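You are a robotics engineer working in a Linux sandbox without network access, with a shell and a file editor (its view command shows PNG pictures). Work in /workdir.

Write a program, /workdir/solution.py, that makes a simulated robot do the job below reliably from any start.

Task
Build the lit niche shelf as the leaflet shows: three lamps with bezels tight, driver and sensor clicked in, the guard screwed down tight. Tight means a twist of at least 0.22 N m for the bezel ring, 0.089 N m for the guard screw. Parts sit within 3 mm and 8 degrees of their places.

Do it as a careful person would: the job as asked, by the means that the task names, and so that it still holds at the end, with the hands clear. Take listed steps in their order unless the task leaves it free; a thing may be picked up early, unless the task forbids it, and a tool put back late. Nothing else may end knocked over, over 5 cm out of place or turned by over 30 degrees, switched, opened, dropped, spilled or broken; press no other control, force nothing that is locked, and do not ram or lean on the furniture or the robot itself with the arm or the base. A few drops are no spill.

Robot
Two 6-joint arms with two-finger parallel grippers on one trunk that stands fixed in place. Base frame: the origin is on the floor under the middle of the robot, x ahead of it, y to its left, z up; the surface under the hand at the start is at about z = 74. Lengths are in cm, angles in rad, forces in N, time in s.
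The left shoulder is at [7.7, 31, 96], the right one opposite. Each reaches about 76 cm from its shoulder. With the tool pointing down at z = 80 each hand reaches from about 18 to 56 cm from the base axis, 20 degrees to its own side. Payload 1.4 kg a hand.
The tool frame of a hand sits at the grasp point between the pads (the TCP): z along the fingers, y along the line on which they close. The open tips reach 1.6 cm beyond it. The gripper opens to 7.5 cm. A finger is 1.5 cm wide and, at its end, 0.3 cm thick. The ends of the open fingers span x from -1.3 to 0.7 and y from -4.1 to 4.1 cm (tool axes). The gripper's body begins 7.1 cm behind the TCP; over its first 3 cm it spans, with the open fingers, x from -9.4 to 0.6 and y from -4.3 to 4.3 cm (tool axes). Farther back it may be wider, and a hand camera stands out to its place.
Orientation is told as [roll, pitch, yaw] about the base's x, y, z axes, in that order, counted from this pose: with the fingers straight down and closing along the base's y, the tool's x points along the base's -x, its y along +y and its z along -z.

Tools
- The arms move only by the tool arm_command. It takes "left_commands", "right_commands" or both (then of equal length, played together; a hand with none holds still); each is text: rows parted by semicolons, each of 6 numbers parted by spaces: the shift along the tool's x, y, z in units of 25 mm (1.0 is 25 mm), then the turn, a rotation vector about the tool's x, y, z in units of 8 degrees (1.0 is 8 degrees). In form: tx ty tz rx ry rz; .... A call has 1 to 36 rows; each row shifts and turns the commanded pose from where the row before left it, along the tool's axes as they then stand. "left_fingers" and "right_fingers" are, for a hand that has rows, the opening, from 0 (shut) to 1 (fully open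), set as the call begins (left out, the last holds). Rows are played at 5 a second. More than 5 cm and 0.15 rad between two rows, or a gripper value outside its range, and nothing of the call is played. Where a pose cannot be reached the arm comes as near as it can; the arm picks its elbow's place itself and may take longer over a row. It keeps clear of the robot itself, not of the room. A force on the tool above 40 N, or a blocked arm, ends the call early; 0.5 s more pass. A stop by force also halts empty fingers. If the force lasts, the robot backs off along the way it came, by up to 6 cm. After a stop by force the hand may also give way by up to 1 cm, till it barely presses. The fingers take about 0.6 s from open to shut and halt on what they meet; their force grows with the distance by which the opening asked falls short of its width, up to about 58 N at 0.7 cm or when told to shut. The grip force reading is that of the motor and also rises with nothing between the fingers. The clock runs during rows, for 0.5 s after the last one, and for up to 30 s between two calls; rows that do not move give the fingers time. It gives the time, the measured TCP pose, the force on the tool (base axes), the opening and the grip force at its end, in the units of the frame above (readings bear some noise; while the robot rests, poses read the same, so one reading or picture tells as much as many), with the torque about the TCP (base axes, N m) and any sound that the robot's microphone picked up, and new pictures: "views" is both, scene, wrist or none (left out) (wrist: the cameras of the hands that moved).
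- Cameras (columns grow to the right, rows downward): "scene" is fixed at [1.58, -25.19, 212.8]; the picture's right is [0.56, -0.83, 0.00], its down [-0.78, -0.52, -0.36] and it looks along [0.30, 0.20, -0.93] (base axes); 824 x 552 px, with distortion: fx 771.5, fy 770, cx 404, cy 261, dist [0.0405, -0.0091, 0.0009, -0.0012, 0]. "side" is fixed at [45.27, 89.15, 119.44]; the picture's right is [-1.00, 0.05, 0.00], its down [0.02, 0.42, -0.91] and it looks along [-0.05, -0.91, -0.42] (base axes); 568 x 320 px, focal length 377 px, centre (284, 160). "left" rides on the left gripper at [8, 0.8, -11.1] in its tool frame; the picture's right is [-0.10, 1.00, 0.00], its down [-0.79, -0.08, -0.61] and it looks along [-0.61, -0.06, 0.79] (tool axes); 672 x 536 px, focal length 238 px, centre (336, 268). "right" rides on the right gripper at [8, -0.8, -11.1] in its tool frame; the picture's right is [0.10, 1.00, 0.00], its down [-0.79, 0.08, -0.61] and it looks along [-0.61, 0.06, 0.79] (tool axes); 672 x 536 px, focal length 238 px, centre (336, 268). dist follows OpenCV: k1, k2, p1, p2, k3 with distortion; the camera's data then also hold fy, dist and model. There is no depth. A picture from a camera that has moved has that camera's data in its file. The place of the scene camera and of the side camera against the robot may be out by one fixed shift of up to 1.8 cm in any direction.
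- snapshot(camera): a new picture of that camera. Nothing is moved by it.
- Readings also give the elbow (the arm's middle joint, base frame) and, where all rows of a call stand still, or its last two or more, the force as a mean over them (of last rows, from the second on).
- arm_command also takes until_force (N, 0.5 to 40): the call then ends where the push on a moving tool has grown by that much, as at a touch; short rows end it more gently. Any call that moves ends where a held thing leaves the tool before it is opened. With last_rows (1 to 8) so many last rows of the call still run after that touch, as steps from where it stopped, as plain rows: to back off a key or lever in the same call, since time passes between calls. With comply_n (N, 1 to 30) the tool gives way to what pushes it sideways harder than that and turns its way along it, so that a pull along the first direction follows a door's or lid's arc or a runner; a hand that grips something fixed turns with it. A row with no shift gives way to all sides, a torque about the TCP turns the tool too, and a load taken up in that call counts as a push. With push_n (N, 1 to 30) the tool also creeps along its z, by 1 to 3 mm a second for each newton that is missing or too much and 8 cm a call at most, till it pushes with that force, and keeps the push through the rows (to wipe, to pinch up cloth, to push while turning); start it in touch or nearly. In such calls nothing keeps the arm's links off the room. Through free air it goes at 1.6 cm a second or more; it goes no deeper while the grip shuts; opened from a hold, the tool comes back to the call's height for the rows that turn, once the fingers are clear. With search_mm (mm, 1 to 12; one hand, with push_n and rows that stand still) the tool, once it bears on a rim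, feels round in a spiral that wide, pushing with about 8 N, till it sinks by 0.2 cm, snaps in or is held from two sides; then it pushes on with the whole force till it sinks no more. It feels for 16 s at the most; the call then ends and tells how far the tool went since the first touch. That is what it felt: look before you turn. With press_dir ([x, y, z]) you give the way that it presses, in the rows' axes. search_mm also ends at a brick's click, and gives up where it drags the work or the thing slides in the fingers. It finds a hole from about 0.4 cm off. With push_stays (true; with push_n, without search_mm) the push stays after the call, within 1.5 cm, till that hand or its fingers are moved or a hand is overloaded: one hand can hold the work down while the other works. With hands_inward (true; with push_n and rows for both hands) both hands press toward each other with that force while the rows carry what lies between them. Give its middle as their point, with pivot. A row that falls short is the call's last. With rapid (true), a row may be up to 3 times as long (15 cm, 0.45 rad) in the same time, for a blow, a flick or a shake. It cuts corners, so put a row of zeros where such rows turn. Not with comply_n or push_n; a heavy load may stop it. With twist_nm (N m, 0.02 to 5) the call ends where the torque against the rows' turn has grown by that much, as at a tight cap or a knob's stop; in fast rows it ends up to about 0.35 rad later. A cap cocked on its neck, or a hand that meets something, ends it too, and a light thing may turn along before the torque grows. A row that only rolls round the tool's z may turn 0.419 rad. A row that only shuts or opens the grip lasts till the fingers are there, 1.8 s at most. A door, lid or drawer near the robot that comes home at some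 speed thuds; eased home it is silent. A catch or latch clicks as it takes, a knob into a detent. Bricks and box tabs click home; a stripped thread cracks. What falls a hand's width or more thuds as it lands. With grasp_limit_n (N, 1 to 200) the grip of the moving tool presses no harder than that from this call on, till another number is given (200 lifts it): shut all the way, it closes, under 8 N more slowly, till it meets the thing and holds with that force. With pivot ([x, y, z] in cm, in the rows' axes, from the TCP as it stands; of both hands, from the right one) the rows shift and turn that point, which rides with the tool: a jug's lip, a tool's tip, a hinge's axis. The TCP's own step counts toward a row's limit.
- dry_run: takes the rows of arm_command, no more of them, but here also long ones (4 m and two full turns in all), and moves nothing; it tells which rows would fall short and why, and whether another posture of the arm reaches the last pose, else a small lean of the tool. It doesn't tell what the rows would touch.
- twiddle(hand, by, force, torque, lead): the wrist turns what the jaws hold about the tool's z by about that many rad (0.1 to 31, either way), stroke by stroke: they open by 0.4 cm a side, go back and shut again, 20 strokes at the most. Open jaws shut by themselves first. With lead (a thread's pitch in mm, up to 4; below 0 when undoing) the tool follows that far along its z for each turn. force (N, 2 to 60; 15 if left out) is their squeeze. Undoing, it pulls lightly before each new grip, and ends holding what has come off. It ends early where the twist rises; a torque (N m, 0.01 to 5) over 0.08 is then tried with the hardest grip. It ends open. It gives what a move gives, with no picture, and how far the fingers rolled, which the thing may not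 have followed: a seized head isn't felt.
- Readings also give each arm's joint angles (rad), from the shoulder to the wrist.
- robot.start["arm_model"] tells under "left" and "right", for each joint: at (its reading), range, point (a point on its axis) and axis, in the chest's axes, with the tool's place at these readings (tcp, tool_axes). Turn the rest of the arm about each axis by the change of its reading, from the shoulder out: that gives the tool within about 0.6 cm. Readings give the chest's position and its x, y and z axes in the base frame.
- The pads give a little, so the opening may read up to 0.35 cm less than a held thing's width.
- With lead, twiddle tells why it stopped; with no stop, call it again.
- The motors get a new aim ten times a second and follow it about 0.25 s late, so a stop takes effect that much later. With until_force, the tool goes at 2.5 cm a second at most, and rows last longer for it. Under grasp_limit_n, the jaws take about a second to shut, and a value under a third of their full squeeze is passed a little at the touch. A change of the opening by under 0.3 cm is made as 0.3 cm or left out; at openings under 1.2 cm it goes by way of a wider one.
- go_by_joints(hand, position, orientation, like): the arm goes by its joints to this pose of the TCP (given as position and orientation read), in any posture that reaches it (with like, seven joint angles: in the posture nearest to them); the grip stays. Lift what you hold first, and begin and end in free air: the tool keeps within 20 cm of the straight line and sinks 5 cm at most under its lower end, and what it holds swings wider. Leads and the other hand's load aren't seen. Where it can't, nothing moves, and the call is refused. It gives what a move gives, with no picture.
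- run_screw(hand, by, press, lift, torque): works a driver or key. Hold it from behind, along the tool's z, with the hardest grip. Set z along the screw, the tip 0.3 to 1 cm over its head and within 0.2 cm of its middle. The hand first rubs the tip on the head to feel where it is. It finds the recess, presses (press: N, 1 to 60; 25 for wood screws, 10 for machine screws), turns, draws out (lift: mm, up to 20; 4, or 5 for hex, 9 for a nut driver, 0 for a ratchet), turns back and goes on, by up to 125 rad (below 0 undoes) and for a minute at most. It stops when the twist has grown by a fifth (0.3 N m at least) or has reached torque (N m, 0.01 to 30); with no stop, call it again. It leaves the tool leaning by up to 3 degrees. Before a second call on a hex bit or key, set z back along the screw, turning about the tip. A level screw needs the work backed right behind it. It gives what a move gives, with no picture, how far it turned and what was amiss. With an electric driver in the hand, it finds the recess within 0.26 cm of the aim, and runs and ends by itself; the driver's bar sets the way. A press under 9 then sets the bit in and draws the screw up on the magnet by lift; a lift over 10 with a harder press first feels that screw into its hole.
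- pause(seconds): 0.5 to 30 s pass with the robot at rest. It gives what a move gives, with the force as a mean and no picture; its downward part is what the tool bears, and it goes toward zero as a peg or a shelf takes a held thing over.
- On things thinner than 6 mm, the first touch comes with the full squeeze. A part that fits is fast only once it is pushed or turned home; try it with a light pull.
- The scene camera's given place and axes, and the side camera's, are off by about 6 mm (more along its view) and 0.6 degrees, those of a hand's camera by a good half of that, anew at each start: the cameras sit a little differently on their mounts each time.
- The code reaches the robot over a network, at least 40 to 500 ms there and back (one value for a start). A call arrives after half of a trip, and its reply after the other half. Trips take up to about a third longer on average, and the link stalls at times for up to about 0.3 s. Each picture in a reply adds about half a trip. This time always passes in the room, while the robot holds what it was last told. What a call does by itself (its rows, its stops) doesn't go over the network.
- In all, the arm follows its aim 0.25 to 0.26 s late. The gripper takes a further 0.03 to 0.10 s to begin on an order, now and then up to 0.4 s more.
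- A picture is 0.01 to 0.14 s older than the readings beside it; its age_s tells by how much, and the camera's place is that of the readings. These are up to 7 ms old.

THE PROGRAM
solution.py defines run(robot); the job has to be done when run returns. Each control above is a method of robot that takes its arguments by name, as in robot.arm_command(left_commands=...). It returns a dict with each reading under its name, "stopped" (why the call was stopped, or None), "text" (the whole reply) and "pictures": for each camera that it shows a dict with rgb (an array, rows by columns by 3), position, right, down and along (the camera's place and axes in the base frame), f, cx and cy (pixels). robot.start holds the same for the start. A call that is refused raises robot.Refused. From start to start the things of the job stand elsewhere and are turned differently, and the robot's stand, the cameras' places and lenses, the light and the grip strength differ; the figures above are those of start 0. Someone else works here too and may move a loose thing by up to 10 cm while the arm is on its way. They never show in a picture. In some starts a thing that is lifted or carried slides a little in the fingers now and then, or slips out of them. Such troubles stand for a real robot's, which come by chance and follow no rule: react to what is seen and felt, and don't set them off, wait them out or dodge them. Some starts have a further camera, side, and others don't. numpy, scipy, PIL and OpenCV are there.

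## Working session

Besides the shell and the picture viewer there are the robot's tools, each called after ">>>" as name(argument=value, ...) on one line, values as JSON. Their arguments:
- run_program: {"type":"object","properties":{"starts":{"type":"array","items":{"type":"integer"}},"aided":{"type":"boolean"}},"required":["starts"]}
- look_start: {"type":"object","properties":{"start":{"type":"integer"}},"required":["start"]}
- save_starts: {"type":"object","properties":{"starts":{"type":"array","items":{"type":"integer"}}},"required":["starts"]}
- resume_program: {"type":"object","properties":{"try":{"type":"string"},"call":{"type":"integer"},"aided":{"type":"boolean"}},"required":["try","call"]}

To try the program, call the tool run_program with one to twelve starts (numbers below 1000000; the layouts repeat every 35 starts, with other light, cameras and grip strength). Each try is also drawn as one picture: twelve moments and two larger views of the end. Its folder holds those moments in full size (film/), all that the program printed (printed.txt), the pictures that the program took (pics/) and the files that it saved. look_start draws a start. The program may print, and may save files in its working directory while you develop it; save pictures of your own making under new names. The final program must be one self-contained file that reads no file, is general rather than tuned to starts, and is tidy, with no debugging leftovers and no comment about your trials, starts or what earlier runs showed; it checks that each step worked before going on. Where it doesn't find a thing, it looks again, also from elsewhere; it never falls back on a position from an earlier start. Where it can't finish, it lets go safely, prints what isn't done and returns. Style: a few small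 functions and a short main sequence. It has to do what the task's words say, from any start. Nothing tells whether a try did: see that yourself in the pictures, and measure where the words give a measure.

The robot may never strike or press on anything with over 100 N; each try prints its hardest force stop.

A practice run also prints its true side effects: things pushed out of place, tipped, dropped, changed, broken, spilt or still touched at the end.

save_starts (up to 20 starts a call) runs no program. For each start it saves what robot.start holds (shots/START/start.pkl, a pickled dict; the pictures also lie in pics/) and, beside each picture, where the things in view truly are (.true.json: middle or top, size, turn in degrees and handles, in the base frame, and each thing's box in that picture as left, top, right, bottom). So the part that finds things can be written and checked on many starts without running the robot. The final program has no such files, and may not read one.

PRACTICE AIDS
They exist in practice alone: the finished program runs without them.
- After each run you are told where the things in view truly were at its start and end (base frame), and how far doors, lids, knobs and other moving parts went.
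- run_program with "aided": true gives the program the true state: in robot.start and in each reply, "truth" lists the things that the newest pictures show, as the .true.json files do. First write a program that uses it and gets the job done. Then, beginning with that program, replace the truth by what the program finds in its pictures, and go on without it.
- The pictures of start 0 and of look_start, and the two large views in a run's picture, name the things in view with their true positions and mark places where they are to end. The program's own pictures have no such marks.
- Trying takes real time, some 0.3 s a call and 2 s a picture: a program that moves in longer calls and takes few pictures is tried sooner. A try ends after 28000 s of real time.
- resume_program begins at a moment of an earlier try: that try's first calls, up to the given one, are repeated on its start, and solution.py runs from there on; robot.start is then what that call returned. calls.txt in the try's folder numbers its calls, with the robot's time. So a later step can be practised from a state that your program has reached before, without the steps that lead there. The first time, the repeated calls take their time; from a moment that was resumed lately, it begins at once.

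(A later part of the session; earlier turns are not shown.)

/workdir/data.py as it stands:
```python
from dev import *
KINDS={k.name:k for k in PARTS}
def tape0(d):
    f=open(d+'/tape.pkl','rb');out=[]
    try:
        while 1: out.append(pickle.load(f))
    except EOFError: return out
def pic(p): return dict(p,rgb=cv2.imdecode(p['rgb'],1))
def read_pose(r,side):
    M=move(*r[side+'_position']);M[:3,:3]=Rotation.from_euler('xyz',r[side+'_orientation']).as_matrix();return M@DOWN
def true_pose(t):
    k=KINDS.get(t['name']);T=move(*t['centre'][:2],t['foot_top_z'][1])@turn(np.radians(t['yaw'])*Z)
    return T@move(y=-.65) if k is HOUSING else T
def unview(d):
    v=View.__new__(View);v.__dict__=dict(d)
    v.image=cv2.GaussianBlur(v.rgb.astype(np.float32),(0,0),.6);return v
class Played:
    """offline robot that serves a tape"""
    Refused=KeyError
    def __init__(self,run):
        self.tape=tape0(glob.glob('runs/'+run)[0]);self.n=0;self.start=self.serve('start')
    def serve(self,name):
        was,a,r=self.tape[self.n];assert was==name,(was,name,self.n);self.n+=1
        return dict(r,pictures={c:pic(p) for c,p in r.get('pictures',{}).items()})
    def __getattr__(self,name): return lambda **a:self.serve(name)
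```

```bash
cd /workdir && cat src/e_scene.py src/f_rig.py src/g_parts.py
```

```text
# ---------------------------------------------------------------- the table as the scene camera shows it

CELL = 0.25
GRID = np.stack(np.meshgrid(np.arange(8, 86, CELL), np.arange(-68, 68, CELL), indexing="ij"), -1)
FROM_SHOULDER = norm(abs(GRID) - [6, 30])
TRAY, TRAY_TOP, TRAYS_APART = (14.65, 12.85), TABLE + 0.9, 63
# The wooden holders on the left and the right tray: middle of the top, half sides, radius.
SENSOR_CUP = (-1.5, -8.1, 1.2)
HOLDERS = ([((-9.2, y, 1.5), (0, 0), 3.1) for y in (-9, 0, 9)] + [((1.3, y, 0.9), (1.2, 1.7), 0) for y in (-9, 0, 9)],
           [((-1.8, y, 0.9), (2.2, 0.4), 0) for y in (3.3, 8.7)]
           + [(SENSOR_CUP, (0, 0), 1.3), ((11.4, -9.2, 0.5), (1.15, 2.9), 0)])


def level(z, points=GRID):
    return np.concatenate([points, np.full(points.shape[:-1] + (1,), z)], -1)


def cells(points):
    """Column and row of the grid for these points."""
    return (points[..., 1::-1] - GRID[0, 0, ::-1]) / CELL


def disc(radius):
    return cv2.getStructuringElement(cv2.MORPH_ELLIPSE, (2 * round(radius / CELL) + 1,) * 2)


def tone(rgb, wood):
    """Lightness, blueness and greenness over those of the table's wood."""
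    r, g, b = np.moveaxis(np.log((rgb + 8) / (wood + 8)), -1, 0)
    return np.stack([g, b - r, g - (r + b) / 2], -1).astype(np.float32)


def likeness(tones, colour):
    return np.exp(-(((tones[..., :2] - colour[:2]) / colour[2:]) ** 2).sum(-1)).astype(np.float32)


def peaks(scores, apart, least, most):
    """Row and column of the highest places that lie this many cells apart, best first."""
    scores, found = scores.copy(), []
    while len(found) < most and scores.max() > least:
        found.append(np.unravel_index(np.argmax(scores), scores.shape))
        cv2.circle(scores, (int(found[-1][1]), int(found[-1][0])), int(apart), 0, -1)
    return found


def on_level(view, point, z):
    """Where the line of sight through this point meets a height."""
    return view.eye + (point - view.eye) * (z - view.eye[2]) / (point[2] - view.eye[2])


def tray_scores(lightness, shown, yaw):
    """How well a tray with this turn fits each cell, by the step or the thin shadow along its edges."""
    spin = cv2.getRotationMatrix2D(cells(np.array([45.0, 0])).tolist(), -np.degrees(yaw), 1)
    turned, shown = (cv2.warpAffine(image, spin, image.shape[::-1]) for image in (lightness, shown))
    n, m, score = round(TRAY[0] / CELL), round(TRAY[1] / CELL), 0
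    for axis, along, off in ((0, (2 * m, 1), n), (1, (1, 2 * n), m)):
        for way in (-1, 1):
            inside, outside = np.roll(turned, 2 * way, axis), np.roll(turned, -2 * way, axis)
            line_like = np.clip(np.minimum(inside, outside) - turned, -0.02, 0.06)
            step_like = np.clip(outside - inside, -0.02, 0.1)
            score = score + np.roll(cv2.blur((line_like + 0.3 * step_like) * shown, along), -way * off, axis)
    return cv2.warpAffine(score, cv2.invertAffineTransform(spin), score.shape[::-1])


class Scene:
    """One picture, laid flat over the table."""
    LEVEL = 76.6

    def __init__(self, view):
        self.view = view
        pixels = view.project(level(self.LEVEL))
        rgb, self.free = sample(view.image, pixels), sample(view.free, pixels) > 0.9
        warm = self.free & (gap(move(52), (17, 55), GRID) == 0) & (abs(rgb[..., 2] / (rgb[..., 0] + 1) - 0.68) < 0.14)
        self.wood = np.median(rgb[warm & (rgb[..., 1] > np.percentile(rgb[warm, 1], 25))], 0)
        self.tones = tone(rgb, self.wood)

    def clutter(self):
        """Where something other than wood stands."""
        odd = ((self.tones[..., 1] > 0.2) | (self.tones[..., 0] < -0.7)) & self.free
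        return cv2.morphologyEx(odd.astype(np.uint8), cv2.MORPH_OPEN, disc(0.75))

    def specks(self):
        """How much each cell looks like a small bit of metal that lies alone on wood."""
        around = [(cv2.medianBlur(np.clip(100 * self.tones[..., k] + 128, 0, 255).astype(np.uint8), 13) - 128.0) / 100
                  for k in (0, 1)]
        lighter, bluer = self.tones[..., 0] - around[0], self.tones[..., 1] - np.maximum(around[1], -0.03)
        metal = cv2.GaussianBlur(np.maximum(bluer, 0) + 0.25 * abs(lighter) * (bluer > 0.02), (0, 0), 1.2)
        ring = cv2.circle(np.zeros((19, 19)), (9, 9), 6, 1, 2)
        bare = cv2.erode((self.free & (self.clutter() == 0) & (around[0] > -0.65)).astype(np.uint8), disc(1.0))
        return (metal - 3 * cv2.filter2D(metal, -1, ring / ring.sum())) * bare

    def spots(self, kind, most, where=True):
        """Poses where the colours are those of this kind of thing, with their scores, best first."""
        if kind is SCREW:
            scores = 6 * self.specks() * where
            return [(scores[at], move(*GRID[at], self.LEVEL)) for at in peaks(scores, 1.0 / CELL, 0.2, most)]
        size = max(kind.half) + kind.radius + 2
        local = np.stack(np.meshgrid(span(size, CELL), span(size, CELL), indexing="ij"), -1)
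        yaws = np.arange(0, PI, 0.08) if any(kind.half) else [0.0]
        maps = [(likeness(self.tones, colour) * self.free, inner, outer) for colour, inner, outer in kind.looks]
        scores = np.ones((len(yaws),) + self.free.shape, np.float32)
        for score, yaw in zip(scores, yaws):
            distance = gap(turn(yaw * Z), kind.half, local)
            for like, inner, outer in maps:
                zone = ((distance >= inner) & (distance <= outer)).astype(np.float32)
                seen = cv2.filter2D(self.free.astype(np.float32), -1, zone / zone.sum())
                score *= np.maximum(cv2.filter2D(like, -1, zone / zone.sum()), 0) / np.maximum(seen, 0.7)
        best = scores.max(0) ** (1 / len(maps)) * where
        return [(best[at], move(*GRID[at], self.LEVEL) @ turn(yaws[np.argmax(scores[:, at[0], at[1]])] * Z))
                for at in peaks(best, (1.5 * kind.radius + 1.2 * max(kind.half)) / CELL, 0.15, most)]

    def search(self, edges, poses, blur, spread):
        """The best fit of a flat model near the best of these poses."""
        scores = np.concatenate([edge_scores(self.view, edges, some, blur) for some in np.array_split(poses, 20)])
        best = poses[np.argmax(scores)]
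        return Fit([self.view], lambda eye: edges, best, [spread, spread, 0.01, 1e-4, 1e-4, 0.03], (3, 2, 2))

    def shelf(self, model, last=None):
        """The shelf's pose, for a model of its edges: where it was seen last, or wherever its colour shows."""
        spots = [T @ turn(a * Z) @ move(z=SHELF_TOP - self.LEVEL) for _, T in self.spots(SHELF, 1) for a in (0, PI)]
        for guesses in filter(len, ([last] * (last is not None), spots)):
            poses = [shifted(T @ turn(a * Z), span(2.4, 0.3), span(2.4, 0.3)) for T in guesses for a in span(0.16, 0.04)]
            fit = self.search(model(1000 * Z)[::2], np.concatenate(poses), 1.5, 1.0)
            trace("scene shelf", fit.share)
            if fit.share > (0.45 if guesses is spots else 0.55):
                return fit.pose
        raise Trouble("the shelf is not in sight")

    def table_edge(self):
        """A pose on the table's near edge, with x pointing over the table."""
        poses = np.concatenate([shifted(move(25, 0, TABLE) @ turn(a * Z), span(14, 0.4), [0]) for a in span(0.075, 0.015)])
        strips = [np.c_[np.full(56, x), span(55, 2)[:56], np.zeros(56)] for x in (-2, -0.6, 0.6, 2)]
        pixels = self.view.project(np.array([carry_all(poses, strip) for strip in strips]))
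        wooden = likeness(tone(sample(self.view.image, pixels), self.wood), TABLE_WOOD)
        rise = (wooden[2:].mean(0) - wooden[:2].mean(0)) * (sample(self.view.free, pixels).min(0) > 0.9)
        return poses[np.argmax(rise.sum(1))]

    def trays(self, edge, shelf):
        """The two trays, which stand left and right of the shelf behind the table's edge."""
        pixels, yaws = self.view.project(level(TRAY_TOP)), span(0.14, 0.0175)
        lightness = tone(sample(self.view.image, pixels), self.wood)[..., 0]
        shown = (sample(self.view.free, pixels) > 0.9) & (gap(shelf, SHELF.half, GRID) > 2.0)
        scores = np.array([tray_scores(lightness, cv2.erode(shown.astype(np.uint8), disc(0.5)), yaw) for yaw in yaws])
        best = scores.max(0) + (gap(edge @ move(TRAY[0] + 7), (4, 50), GRID) == 0)
        with_partner = best + np.roll(cv2.dilate(best, np.ones((round(8 / CELL),) * 2)), round(TRAYS_APART / CELL), 1)
        left = peaks(with_partner * (GRID[..., 1] > 10), 1, 0, 1)[0]
        right = peaks(best * (gap(move(*GRID[left]) @ move(y=-TRAYS_APART), (4, 4), GRID) == 0), 1, 0, 1)[0]
        return [move(*GRID[at], TRAY_TOP) @ turn(yaws[np.argmax(scores[:, at[0], at[1]])] * Z) for at in (left, right)]


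# ---------------------------------------------------------------- both arms and what is known of the table

class Rig:
    """The arms, the shelf and the parts. A Kalman filter over the arms' errors and the shelf's place
    ties the arms and the cameras together."""

    def __init__(self, robot):
        self.robot = robot
        self.arms = [Arm(robot, side) for side in SIDES]
        self.state = np.r_[USUAL_ERRORS, USUAL_ERRORS, 0, 0, 0]
        self.doubt = block_diag(*[arm.first_doubt() for arm in self.arms], np.eye(3))
        self.scene_shift = np.zeros(3)
        self.fitted = []        # parts on the shelf, with their poses in its frame
        self.loose = []         # what the scene camera takes for parts, the likeliest first
        self.strays = []        # parts that were let go somewhere and should be looked for there first
        self.misses = []        # poses of the tool at which a grasp has failed
        self.corners = []       # places beside which a tray has been pushed away
        self.edge = self.trays = self.clutter = self.bare = None

    @property
    def shelf(self):
        return move(*self.state[-3:-1], SHELF_TOP) @ turn(self.state[-1] * Z)

    def put_shelf(self, T, shift, angle):
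        self.state[-3:] = *T[:2, 3], yaw_of(T)
        self.doubt[-3:], self.doubt[:, -3:] = 0, 0
        self.doubt[-3:, -3:] = np.diag([shift, shift, angle]) ** 2

    def set_state(self, state):
        self.state = state
        for arm, errors in zip(self.arms, state[:-3].reshape(2, -1)):
            arm.set_errors(errors)

    def learn(self, arm, seen, vagueness):
        """Take in that this arm's camera sees the shelf at the pose `seen`."""
        relative, before = inv(arm.pose) @ seen, self.state
        noise = (vagueness * np.diag([0.08, 0.08, 0.08, 0.004, 0.004, 0.002])) ** 2
        self.doubt += np.diag(([0.001] * 6 + [0.04] * 3 + [0] * 2) * 2 + [0.1, 0.1, 0.005]) ** 2

        def miss(state):
            self.set_state(state)
            return step_of(relative @ inv(self.shelf) @ arm.pose)

        state = before
        for _ in range(2):
            r = miss(state)
            H = np.array([(r - miss(state + 1e-5 * e)) / 1e-5 for e in np.eye(len(state))]).T
            gain = self.doubt @ H.T @ np.linalg.inv(H @ self.doubt @ H.T + noise)
            state = before + gain @ (r + H @ (state - before))
        self.doubt = self.doubt - gain @ H @ self.doubt
        trace("learn", arm.side, miss(before) * [10, 10, 10, 57, 57, 57], miss(state) * [10, 10, 10, 57, 57, 57])
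        self.set_state(state)

    def shelf_edges(self, eye):
        """The edges of the shelf and of the parts on it, as far as they are in sight."""
        edges = SHELF_EDGES
        for part in self.fitted:
            if part.kind is not SCREW:
                edges = unhidden(edges, eye, part.pose, part.kind.half, part.kind.radius + 0.15)
                edges = np.r_[edges, placed(part.pose, part.kind.edges(carry(inv(part.pose), eye)))]
        return edges

    def find_shelf(self, view, reach, angle):
        """The shelf as this picture shows it, searched within this many cm and rad of where it was."""
        step = max(0.12, reach / 14)
        poses = np.concatenate([shifted(self.shelf @ turn(a * Z), span(reach, step), span(reach, step))
                                for a in span(angle, 0.03)])
        scores = edge_scores(view, self.shelf_edges(carry(inv(self.shelf), view.eye))[::3], poses, 1.5 + reach / 3)
        spread = [reach / 3] * 3 + [angle / 3] * 3
        fits = [Fit([view], self.shelf_edges, self.shelf, spread, (8, 6, 4, 3, 2, 2) if reach > 1.5 else (4, 3, 2), poses[k])
                for k in np.argsort(-scores)[:1 + 5 * (reach > 1.5)]]
        return max(fits, key=lambda fit: fit.score)

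    def sight_shelf(self, arm, view, covered=None):
        """Learn from this picture of the arm's camera; gives the shelf's pose as that picture shows it."""
        view, covered = copy(view), Part(arm.load.kind, arm.pose @ arm.load.pose) if arm.load else covered
        if covered:
            view.free = view.free.copy()
            view.hide(carry(covered.pose, covered.kind.outline()), 4)
        for reach, angle, share, count in ((1.2, 0.03, 0.45, 35), (3, 0.12, 0.55, 60)):
            fit = self.find_shelf(view, reach, angle)
            trace("shelf", reach, fit.count, round(fit.share, 2))
            if fit.share > share and fit.count > count:
                relative = inv(arm.pose) @ fit.pose
                if norm((fit.pose - self.shelf)[:2, 3]) > 0.7 and self.trays:
                    self.put_shelf(fit.pose, 0.5, 0.03)
                self.learn(arm, fit.pose, max(1, 140 / fit.count))
                return arm.pose @ relative
        raise Trouble("the shelf is not where it was")

    def nearest(self, point):
        return min(self.arms, key=lambda arm: norm(point[:2] - arm.shoulder))

    def use(self, arm):
        """Have the other arm stand aside."""
        for other in self.arms:
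            if other is not arm:
                other.park()
        return arm

    def scene(self):
        self.use(None)
        view = View(self.robot.snapshot(camera="scene")["pictures"]["scene"])
        view.pose[:3, 3] += self.scene_shift
        for arm in self.arms:
            for points in arm.outline():
                view.hide(points)
        return Scene(view)

    def study_shelf(self, swings=(0.0, -0.7, 0.7)):
        for arm in self.arms:
            for swing in swings:
                self.use(arm).travel(arm.viewpoint(self.shelf[:3, 3], swing * arm.sign, 8), width=OPEN)
                self.sight_shelf(arm, arm.look())

    def calibrate(self):
        """Find the shelf and the table, and learn the arms' and the cameras' errors."""
        for arm in self.arms:
            arm.calibrate_camera(self.robot.start["pictures"][arm.side])
        scene = self.scene()
        seen, edge = scene.shelf(self.shelf_edges), scene.table_edge()
        self.put_shelf(seen, 1.5, 0.015)
        self.study_shelf()
        self.scene_shift = (self.shelf - seen)[:3, 3]
        self.edge, *self.trays = [move(*self.scene_shift) @ T for T in [edge] + scene.trays(edge, seen)]

    def refind_shelf(self):
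        seen = self.scene().shelf(self.shelf_edges, self.shelf)
        if norm(step_of(inv(self.shelf) @ seen) * [1, 1, 0, 0, 0, 15]) > 1.2:
            self.put_shelf(seen, 1.0, 0.02)
            self.study_shelf()

    def wanted(self, kind):
        return len(kind.seats) - sum(part.kind is kind for part in self.fitted)

    def on_shelf(self):
        return [Part(SHELF, self.shelf)] + [Part(part.kind, self.shelf @ part.pose) for part in self.fitted]

    def surface(self, point):
        """The height of what lies under a point: shelf, tray or table."""
        if gap(self.shelf, SHELF.half, point) == 0:
            return SHELF_TOP
        return TRAY_TOP if any(gap(T, TRAY, point) < 0.3 for T in self.trays) else TABLE

    def sweep(self):
        """The table as the hands' cameras show it from above."""
        for arm in self.arms:
            for x, y in ((10, 18), (32, 18), (32, 42), (10, 42)):
                self.use(arm).travel(arm.viewpoint(carry(self.edge, [x, y * arm.sign, 0]), 0, 14), width=OPEN)
                yield Scene(arm.look())

    def survey(self, closely=False):
        """See where the loose parts may be and what else stands on the table."""
        scene, found = self.scene(), []
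        shelf, *fitted = self.on_shelf()
        where = (carry(inv(self.edge), level(TABLE))[..., 0] > 0.5) & (FROM_SHOULDER < 77)
        for part in fitted:
            where &= part.distance(GRID) > 0.8
        for each in self.sweep() if closely else [scene]:
            for kind in filter(self.wanted, PARTS):
                for score, T in each.spots(kind, self.wanted(kind) + (6 if kind is SCREW else 2), where):
                    height = 0.5 if kind is SCREW else kind.height
                    T[:3, 3] = on_level(each.view, T[:3, 3], self.surface(T[:3, 3]) + height)
                    found.append((score / (1 + 2 * (shelf.distance(T[:3, 3]) == 0)), Part(kind, T)))
        self.loose = []
        for _, part in sorted(found, key=lambda each: -each[0]):
            if all(other.kind is not part.kind or other.distance(part.middle) > 0.5 for other in self.loose):
                self.loose.append(part)
        self.clutter = scene.clutter() * where * (shelf.distance(GRID) > 2.5)
        self.bare = where & (likeness(scene.tones, SHADED) > 0.3) & scene.free

    def likely(self):
        return [part for kind in PARTS for part in [p for p in self.loose if p.kind is kind][:self.wanted(kind)]]


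# ---------------------------------------------------------------- parts in the hands' pictures

def leanings(most):
    """Upright, and leaning to all sides by up to this angle."""
    rings = np.linspace(0, most, round(most / 0.27) + 1)[1:]
    return [move()] + [turn(t * np.array([np.cos(a), np.sin(a), 0])) for t in rings for a in np.arange(8) * PI / 4]


def levelled(T):
    """The pose with its z upright, or straight down if it is nearer to that."""
    return swung(T, np.cross(T[:3, 2] * np.sign(T[2, 2]), Z))


def across(view, T, reach, step):
    """The pose, shifted over a grid that faces the camera."""
    return view.pose @ shifted(inv(view.pose) @ T, span(reach, step), span(reach, step))


def best_of(view, kind, poses, blur=1.5):
    poses = np.array(poses)
    edges = kind.edges(carry(inv(poses[len(poses) // 2]), view.eye))
    return poses[np.argmax(edge_scores(view, edges, poses, blur))]


def refit(views, kind, T, shift=0.5):
    """The fit of a part that lies near this pose; level, unless the pictures speak against it."""
    lean, twist, scale = 0.02 + kind.leans / 3, 0.2 if kind.ways else 1e-4, 0.05 if kind.lying else 0.003
    fit = Fit(views, kind.edges, T, [shift] * 3 + [lean, lean, twist], (4, 3, 2, 2), scale=scale)
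    if abs(fit.pose[2, 2]) < 0.975:
        return fit
    flat = Fit(views, kind.edges, levelled(fit.pose), [shift] * 3 + [0.006, 0.006, twist], (3, 2, 2), scale=scale)
    return flat if flat.score > 0.85 * fit.score else fit


def search_part(view, kind, near, reach=2.0):
    """The best fit of a part within reach of a pose."""
    near = move(*near[:3, 3]) @ turn(yaw_of(near) * Z)
    turns = leanings(kind.leans)
    if any(kind.half):
        turns = [turn((a + b) * Z) @ turn(c * Y) for a in (0, PI) for b in span(0.1, 0.1) for c in span(0.25, 0.25)]
    elif kind is SENSOR:
        turns += [kind.resting(R, -kind.height * Z) for R in kind.on_side(1, PI) + kind.on_side(13)]
    starts = []
    for R in turns:
        poses = shifted(near @ R, span(reach, 0.2), span(reach, 0.2), span(1, 1))
        scores = edge_scores(view, kind.edges(carry(inv(near @ R), view.eye))[::2], poses, 2.0)
        starts.append((scores.max(), poses[np.argmax(scores)]))
    fits = []
    for _, T in sorted(starts, key=lambda each: -each[0])[:5]:
        T = refit([view], kind, T).pose
        if kind.ways and not any(kind.half):
            poses = [T @ turn(a * Z) for a in np.arange(0, 2 * PI / kind.ways, 0.08)]
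            T = max(poses, key=lambda T: edge_scores(view, kind.edges(carry(inv(T), view.eye)), T, 1.0))
        fits.append(refit([view], kind, T))
    return max(fits, key=lambda fit: fit.score)


def metal(view, point):
    """How much each pixel differs from the wood around it as bare steel does, in spots as small as a screw at this point."""
    rgb = view.rgb.copy()
    rgb[view.free == 0] = np.median(rgb[view.free > 0], 0)
    over_wood = np.log((view.rgb + np.float32(8)) / (cv2.medianBlur(rgb, 41) + np.float32(8)))
    bluer, lighter = over_wood[..., 2] - over_wood[..., 0], over_wood[..., 1]
    shine = np.clip(np.maximum(bluer / 0.2, (abs(lighter + 0.1) - 0.3) / 0.5 + 5 * np.minimum(bluer, 0)), 0, 1)
    solid = cv2.GaussianBlur(shine, (0, 0), 1) * view.free > 0.62
    _, spots, boxes, _ = cv2.connectedComponentsWithStats(solid.astype(np.uint8))
    large = norm(boxes[:, 2:4]) > 3.8 * view.focal[0] / carry(inv(view.pose), point)[2]
    return shine * (cv2.dilate((large[spots] & solid).astype(np.uint8), np.ones((5, 5))) == 0)


def match_head(view, T, reach):
    """Score and pose of the best match of a screw's head, which is bright when seen from straight above."""
    poses, view = across(view, T, reach, 0.05), copy(view)
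    pixels = view.project(carry_all(poses, np.vstack([arc(-0.1 * Z, r, Z, 16)[:, :3] for r in (0.32, 0.52)])))
    ring, around = np.split(np.log(sample(view.image, pixels)[..., 1:].mean(-1) + 15), 2, -1)
    scores = np.sort(np.clip(ring - around, -1, 1), -1)[:, :12].mean(-1)
    view.free = np.ones_like(view.free)
    return scores.max(), Fit([view], SCREW.edges, poses[np.argmax(scores)], [0.1, 0.1] + [1e-4] * 4, (2, 2), scale=0.05).pose


def match_screw(view, shine, poses):
    """Score and pose of the best match of a screw's outline among these poses, which are all turned alike."""
    T, mask = poses[len(poses) // 2], np.zeros((64, 64), np.uint8)
    middle, outline = view.project(carry(T, -0.6 * Z)), SCREW.outline()
    if T[2, 2] > 0.99:
        outline[:, 2] = np.maximum(outline[:, 2], -1.25)
    for points in np.split(carry(T, outline), 2):
        hull = cv2.convexHull((16 * (view.project(points) - middle + 32)).astype(np.int32))
        cv2.fillConvexPoly(mask, hull, 255, cv2.LINE_AA, 4)
    away = cv2.distanceTransform((mask < 70).astype(np.uint8), cv2.DIST_L2, 3)
    offsets = np.argwhere(away < 4.5)[:, ::-1] - 32
    inside, sector = away[away < 4.5] == 0, (np.arctan2(*offsets.T) % (2 * PI) // (PI / 3))
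    zones = np.array([inside] + [~inside & (sector == k) for k in range(6)], np.float32).T
    pixels = view.project(carry_all(poses, -0.6 * Z[None])) + offsets
    free = sample(view.free, pixels)
    means = (sample(shine, pixels) * free) @ zones / np.maximum(free @ zones, 0.5 * zones.sum(0) + 1e-6)
    scores = means[:, 0] - 0.7 * means[:, 1:].mean(1) - 0.4 * means[:, 1:].max(1)
    return scores.max(), poses[np.argmax(scores)]


def spot_screw(view, foot, reach):
    """Scores and poses of a screw that stands or lies near this point of a surface, one for each way it may be turned."""
    shine, grid = metal(view, foot), span(reach, 0.12)
    rough = [match_screw(view, shine, shifted(SCREW.resting(R, foot), grid, grid)) for R in [move()] + SCREW.on_side(12)]
    middle = Part(SCREW, max(rough, key=lambda match: match[0])[1]).middle
    matches = [match_screw(view, shine, across(view, SCREW.resting(R, np.r_[middle[:2], foot[2]]), 0.6, 0.06))
               for R in [move()] + SCREW.on_side(36)]
    head = match_head(view, SCREW.resting(move(), foot), reach)
    return [head if head[0] > 0.55 else matches[0]] + matches[1:]


def settle(rig, part, eye):
    """Add a line of sight to a small part, and put the part where these lines meet what it rests on."""
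    part.sightings.append((eye, part.pose[:3, 3].copy()))
    ways = [(point - eye) / norm(point - eye) for eye, point in part.sightings]
    rows = np.vstack([(np.eye(3) - np.outer(way, way)) / 0.04 for way in ways])
    wanted = np.concatenate([block @ point for block, (_, point) in zip(np.split(rows, len(ways)), part.sightings)])
    rest, options = part.pose[2, 3] - carry(part.pose, part.kind.outline())[:, 2].min(), []
    for level, spread in ((TABLE, 0.15), (TRAY_TOP, 0.15), (SHELF_TOP, 0.15), (part.pose[2, 3] - rest, 1.0)):
        A, b = np.r_[rows, [Z / spread]], np.r_[wanted, (level + rest) / spread]
        point = np.linalg.lstsq(A, b, rcond=None)[0]
        odd = 4 * (rig.surface(point + part.middle - part.pose[:3, 3]) != level) + 4 * spread
        options.append((norm(A @ point - b) ** 2 + odd, point))
    trace("settle", part.kind.name, np.array([o[0] for o in options]), min(options, key=lambda option: option[0])[1])
    part.pose[:3, 3] = min(options, key=lambda option: option[0])[1]


def track(views, part, reach):
    """The pose of a part that should lie within reach of where it was; the last picture is the newest."""
    kind, view = part.kind, views[-1]
    if kind is SCREW:
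        score, T = match_head(view, part.pose, reach)
        if score < 0.55 or part.pose[2, 2] < 0.9:
            score, T = match_screw(view, metal(view, part.middle), across(view, part.pose, reach, 0.04))
        good = score > 0.25
    else:
        fit = refit(views, kind, best_of(view, kind, across(view, part.pose, reach, 0.1)))
        score, T, good = fit.share, fit.pose, fit.share > 0.55
    trace("track", kind.name, round(score, 2), (T - part.pose)[:3, 3], "tilt", np.degrees(tilt_of(T)).round())
    if not good:
        raise Trouble(f"the {kind.name} is not where it was")
    return T


def track_load(view, hand, load):
    """How a part sits in the fingers, between which it may have slid or tipped."""
    kind, pads, before = load.kind, move(z=1.3), hand @ load.pose
    if kind is SCREW:
        score, T = match_head(view, before, 0.6)
        trace("load", round(score, 2), (inv(hand) @ T - load.pose)[:3, 3] * 10)
        if score < 0.55:
            raise Trouble("the guard screw has moved in the fingers")
        return inv(hand) @ T
    axes, twist, scale = move(), 0.1 if kind.ways and not any(kind.half) else 0.02, 0.05 if kind.lying else 0.006
    axes[:3, :3] = np.c_[np.cross(hand[:3, 1], before[:3, 2]), hand[:3, 1], before[:3, 2]]
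    moved = best_of(view, kind, [hand @ move(x, 0, z) @ pads @ turn(a * Y) @ inv(pads) @ load.pose
                                 for x in span(0.9, 0.15) for z in span(0.6, 0.2) for a in span(0.36, 0.09)])
    still, slid = (Fit([view], kind.edges, T, [0.3, 0.06, deep, 0.012, tip, twist], (3, 2, 2), axes=axes, scale=scale)
                   for T, deep, tip in ((before, 0.06, 0.008), (moved, 0.15, 0.1)))
    fit = slid if slid.score > 1.1 * still.score + 3 else still
    trace("load", fit is slid, round(fit.share, 2), fit.count, step_of(inv(pads) @ inv(hand) @ fit.pose @ inv(load.pose) @ pads) * [10, 10, 10, 57, 57, 57])
    if fit.share < 0.45:
        raise Trouble(f"the {kind.name} has moved in the fingers")
    return inv(hand) @ fit.pose
```

```bash
cd /workdir; cat s.sh o.sh; ls tries 2>/dev/null | tail -30; ls
```

```text
#!/bin/bash
# s.sh runprefix [exclude regex] [width]: summary of stages and troubles
for d in $(ls -d /workdir/runs/$1* | sort -t t -k3 -n); do echo -n "-${d##*start}- "; grep -h '##\|TROUBLE\|Error\|  !' $d/out.txt | grep -v "${2:-heard: snap\|torque grew\|stops so far}" | sed 's/  */ /g; s/the commanded pose is now the measured one//; s/stopped in row [0-9]* ([a-z]* hand)://; s/hand out of reach, approached as far as the arm can/REACH/' | cut -c1-${3:-130} | awk '/ OK /{printf "%s:%s ", $3, $5; n=1; next} {if(n)print ""; n=0; print} END{if(n)print ""}' | sed 's/## //g'; done
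#!/bin/bash
# o.sh run_start from to [exclude regex]: print out.txt of runs/<run>_start<n>, e.g. o.sh 036_1 48 200
d=/workdir/runs/${1%_*}_start${1#*_}; awk -v n=${2:-0} -v m=${3:-99999} '(($1+0>=n)&&($1+0<=m))||(m==99999 && !($1~/^[0-9]+$/))' $d/out.txt | grep -v "${4:-learn\|shelf 1.2\|stops so far}" | sed 's/  */ /g; s/\[ /[/g; s/ \]/]/g' | cut -c1-${5:-170}
b.sh
base0.py
body.pkl
build.py
cal1.py
cal2.py
crop.py
data.py
debug.py
dev.py
e1.py
e2.py
ed.py
edge0.py
fing.py
fing2.py
kin.pkl
kin0.py
kv.py
lag.py
layouts.pkl
mk.py
mock.py
mont.py
o.sh
pics
pv.py
runs
s.sh
shots
solution.py
src
src_036
src_039
src_040
src_041
src_old
start0
stiff.py
sv.py
t1.py
t10.py
t11.py
t12.py
t13.py
t14.py
t15.py
t16.py
t17.py
t18.py
t19.py
t2.py
t20.py
t21.py
t22.py
t23.py
t24.py
t25.py
t26.py
t27.py
t28.py
t29.py
t3.py
t30.py
t31.py
t32.py
t33.py
t34.py
t35.py
t36.py
t37.py
t38.py
t39.py
t4.py
t40.py
t41.py
t42.py
t43.py
t44.py
t45.py
t46.py
t47.py
t48.py
t49.py
t5.py
t50.py
t51.py
t52.py
t53.py
t54.py
t55.py
t56.py
t57.py
t58.py
t59.py
t6.py
t60.py
t61.py
t62.py
t63.py
t7.py
t8.py
t9.py
truth.py
v
vis0.py
x1.py
x10.py
x11.py
x12.py
x13.py
x14.py
x2.py
x3.py
x4.py
x5.py
x6.py
x7.py
x8.py
x9.py
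x9base.py
xcommon.py
y0.py
y1.py
y2.py
y3.py
y4.py
```

```bash
cd /workdir; cat pv.py; cat debug.py; for s in 0 7 17 22; do echo "== $s"; grep -n "sensor" runs/041_start$s/out.txt | grep "examine\|plan\|track\|TROUBLE\|##" | sed 's/  */ /g' | cut -c1-170 | head -14; done
```

```text
# pv.py runprefix pattern[,pattern] cols size [half-window px] : crops round the part of the kept pictures
from data import *
import os
KINDS['shelf']=SHELF
def load(f):
    d=pickle.load(open(f,'rb'));v=dict(d['view']);v['rgb']=cv2.imdecode(v['rgb'],1);v['free']=cv2.imdecode(v['free'],0).astype(np.float32)
    d['view']=unview(v);d['kind']=KINDS[d['kind']];d['name']=f.split('/')[1].split('start')[1]+':'+os.path.basename(f)[1:-4].lstrip('0');return d
def files(run,pats): return sorted(f for p in pats.split(',') for f in glob.glob(f'runs/{run}/p*{p}*.pkl'))
def crop(d,size,half,T=None,dots=True):
    v=d['view'];T=d['pose'] if T is None else T;u=v.project(carry(T,-d['kind'].height/3*Z)).astype(int);u=np.clip(u,0,[671,535])
    c=np.pad(v.rgb,((half,half),(half,half),(0,0)))[u[1]:u[1]+2*half,u[0]:u[0]+2*half,::-1];k=size/2/half
    im=cv2.resize(c,None,fx=k,fy=k,interpolation=cv2.INTER_CUBIC);px=lambda P:((v.project(carry(T,P))-u+half+.5)*k*16-8).astype(np.int32)
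    if dots and d['kind'] is SCREW:
        for pts in np.split(SCREW.outline(),2): cv2.polylines(im,[cv2.convexHull(px(pts))],True,(0,255,0),1,cv2.LINE_AA,4)
    elif dots:
        for p in px(d['kind'].edges(carry(inv(T),v.eye))[:,:3]): cv2.circle(im,tuple(map(int,p)),12,(0,255,0),-1,cv2.LINE_AA,4)
    return label(im,d['name'])
def true_of(d,kind=None,near=None):
    kind=kind or d['kind'];near=d['pose'][:3,3] if near is None else near
    ts=[t for t in d['truth'] or [] if t['name'].endswith(kind.name)]
    return min(ts,key=lambda t:norm(np.array(t['centre'])-near)) if ts else None
if __name__=='__main__':
    a=sys.argv;mont([crop(load(f),int(a[4]),int(a[5]) if len(a)>5 else 70,dots=len(a)<7) for f in files(a[1],a[2])],int(a[3]),'v/a.png')


# ---- development only
import os, pickle, time, traceback
np.set_printoptions(precision=1, suppress=True, linewidth=200)
_out = open('out.txt', 'w'); _n = [0]; _calls = [0]; QUIET = set(); REPLAY = None; RIG = []
def say(*a): print(f'{_calls[0]:4d}', *a, file=_out, flush=True)
def keep(name, obj):
    _n[0] += 1
    pickle.dump(obj, open(f'k{_n[0]:03d}_{name}.pkl', 'wb'))
def trace(what, *a):
    if what == 'send':
        r = a[0].reply
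        extra = [l for l in r['text'].split('\n') if not l.startswith(('left_', 'right_', 'chest', 'time_s', 'stops so far')) and 'joints allow' not in l]
        if extra: say('   !', r['time_s'], a[0].side, extra)
    elif what == 'picture':
        name, arm, view, part = a
        d = dict(view.__dict__, image=None, rgb=cv2.imencode('.png', view.rgb, [cv2.IMWRITE_PNG_COMPRESSION, 1])[1], free=cv2.imencode('.png', view.free.astype(np.uint8))[1])
        pickle.dump(dict(view=d, hand=arm.pose, width=arm.width, side=arm.side, kind=part.kind.name, pose=part.pose, truth=arm.reply.get('truth'), shelf=RIG[0].shelf), open(f'p{_calls[0]:04d}_{name}_{part.kind.name.split()[-1]}.pkl', 'wb'))
    elif what in QUIET: pass
    else: say('  ', what, *a)
class Tape:
    def __init__(self, robot):
        self.robot, self.file, self.old = robot, open('tape.pkl', 'wb'), []
        self.Refused = getattr(robot, 'Refused', Exception)
        if REPLAY:
            f = open(REPLAY[0] + '/tape.pkl', 'rb')
            try:
                while len(self.old) <= REPLAY[1]: self.old.append(pickle.load(f))
            except EOFError: pass
        self.start = self.serve('start', {})
    def serve(self, name, args):
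        if self.old:
            was, old_args, reply = self.old.pop(0)
            assert was == name, (was, name, _calls[0])
            pickle.dump((was, old_args, reply), self.file); self.file.flush()
            for cam, p in reply.get('pictures', {}).items():
                p['rgb'] = cv2.imdecode(p['rgb'], 1)
            return reply
        reply = self.robot.start if name == 'start' else getattr(self.robot, name)(**args)
        light = dict(reply, pictures={c: dict(p, rgb=cv2.imencode('.png', p['rgb'], [cv2.IMWRITE_PNG_COMPRESSION, 1])[1]) for c, p in reply.get('pictures', {}).items()})
        pickle.dump((name, args, light), self.file); self.file.flush()
        return reply
    def __getattr__(self, name):
        def call(**args):
            reply = self.serve(name, args); _calls[0] += 1
            return reply
        return call
== 0
1273:1367 examine touch sensor right [ 49.9 -48.8 75.1] 0.88 [0.3 1.3 0.1] tilt 174.0
1274:1367 plan touch sensor [ 50.1 -47.4 74.1] tilt 174.0 right direct inf best 23.9 take 2.4 hand tilt 43.0 (array([ 48.5, -14.8, 75.1]), np.float64(106.0))
1275:1369 track touch sensor 0.79 [0. 0.1 0.1] tilt 175.0
1277:1371 track touch sensor 0.67 [ 0. -0.1 0. ] tilt 180.0
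1284:1390 examine touch sensor right [ 48.7 -13.6 75.3] 0.66 [ 1.7 0.6 -0.2] tilt 85.0
1286:1392 examine touch sensor right [ 50.1 -13.7 75.1] 0.67 [ 0.3 0.7 -0. ] tilt 86.0
1288:1394 examine touch sensor right [ 45.8 -21.8 76. ] 0.4 [ 0.7 0.7 -0. ] tilt 80.0
1290:1396 examine touch sensor right [ 43.6 -21.5 76. ] 0.31 [1.5 1. 0. ] tilt 92.0
1292:1419 examine touch sensor right [ 49.9 -13.4 75.1] 0.61 [ 0.5 0.5 -0. ] tilt 87.0
1294:1421 examine touch sensor right [ 32.4 -33.2 76. ] 0.4 [ 0.7 1. -0. ] tilt 88.0
1296:1423 examine touch sensor right [ 51.1 -11.9 75.1] 0.59 [-0.7 -1.1 -0. ] tilt 87.0
1298:1425 examine touch sensor right [ 33.6 -28.8 76. ] 0.39 [-1.5 1.2 -0. ] tilt 82.0
1300:1427 examine touch sensor right [ 33.6 -22.7 76. ] 0.37 [-0.8 1.9 -0. ] tilt 79.0
1302:1429 examine touch sensor right [ 44.1 -31. 76. ] 0.3 [ 2.4 1.2 -0. ] tilt 73.0
== 7
733: 813 examine touch sensor right [ 44.3 -39.4 75.1] 0.88 [0.3 0.5 0.1] tilt 174.0
734: 813 plan touch sensor [ 44.5 -38.8 74.1] tilt 174.0 right direct inf best 17.7 take 2.9 hand tilt 48.0 (array([ 28.2, -34.9, 75.2]), np.float64(83.0))
735: 815 track touch sensor 0.81 [ 0.1 -0.1 0.5] tilt 180.0
737: 817 track touch sensor 0.64 [-0.6 0.2 0.4] tilt 180.0
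744: 835 examine touch sensor right [ 28.6 -36.3 76. ] 0.56 [ 0. -0.9 -0.6] tilt 164.0
746: 837 examine touch sensor right [ 28. -37.4 75.1] 0.47 [0.5 0.3 0.3] tilt 163.0
748: 839 examine touch sensor right [ 45.1 -11.7 76. ] 0.44 [ 1.2 0.9 -0.1] tilt 76.0
750: 841 examine touch sensor right [ 42.7 -11.7 76. ] 0.29 [2.1 1.3 0.1] tilt 93.0
752: 864 examine touch sensor right [ 29. -37.2 75.1] 0.35 [-0.9 0.2 0.2] tilt 22.0
754: 866 examine touch sensor right [ 45.5 -11.2 76. ] 0.42 [ 0.9 0.2 -0.1] tilt 75.0
756: 868 examine touch sensor right [ 44.6 -21.2 76. ] 0.5 [-0.8 0.9 -0. ] tilt 89.0
758: 870 examine touch sensor right [ 31.9 -19.8 76. ] 0.37 [1.4 2.4 0.1] tilt 98.0
760: 872 examine touch sensor right [ 32.1 -13.7 76. ] 0.28 [ 0.3 -2.2 0.1] tilt 95.0
762: 874 examine touch sensor right [ 43.9 -12.4 76. ] 0.41 [ 2.5 1.5 -0. ] tilt 86.0
== 17
== 22
637: 763 examine touch sensor right [ 50.9 -48.2 75.1] 0.93 [0.5 0.3 0.1] tilt 173.0
638: 763 plan touch sensor [ 51.3 -47.8 74.1] tilt 173.0 right direct inf best 17.5 take 2.7 hand tilt 47.0 (array([ 33. , -46.9, 75.2]), np.float64(83.0))
639: 765 track touch sensor 0.84 [-0. -0. 0.1] tilt 176.0
641: 767 track touch sensor 0.65 [ 0.1 -0. 0. ] tilt 180.0
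645: 771 TROUBLE the fingers met something beside the touch sensor
648: 780 examine touch sensor right [ 51.5 -48. 75.2] 0.88 [-0.1 0.1 0.1] tilt 173.0
649: 780 plan touch sensor [ 51.3 -47.8 74.1] tilt 173.0 right direct inf best 20.6 take 1.1 hand tilt 30.0 (array([ 32. , -41.9, 75.1]), np.float64(106.0))
650: 782 track touch sensor 0.86 [-0. -0. 0.1] tilt 175.0
652: 784 track touch sensor 0.85 [-0. 0. 0.] tilt 174.0
659: 801 examine touch sensor right [ 33.2 -41.2 76.3] 0.59 [ 0.6 0. -1.2] tilt 85.0
661: 803 examine touch sensor right [ 33.3 -41.2 75.1] 0.5 [ 0.5 -0. -0. ] tilt 87.0
663: 805 examine touch sensor right [ 50.1 -21.4 76. ] 0.43 [ 1.1 0.4 -0. ] tilt 85.0
665: 807 examine touch sensor right [ 47.6 -21.4 76. ] 0.31 [2. 0.8 0.1] tilt 98.0
667: 830 examine touch sensor right [ 33.8 -41. 75.1] 0.5 [ 0. -0.2 -0. ] tilt 84.0
```

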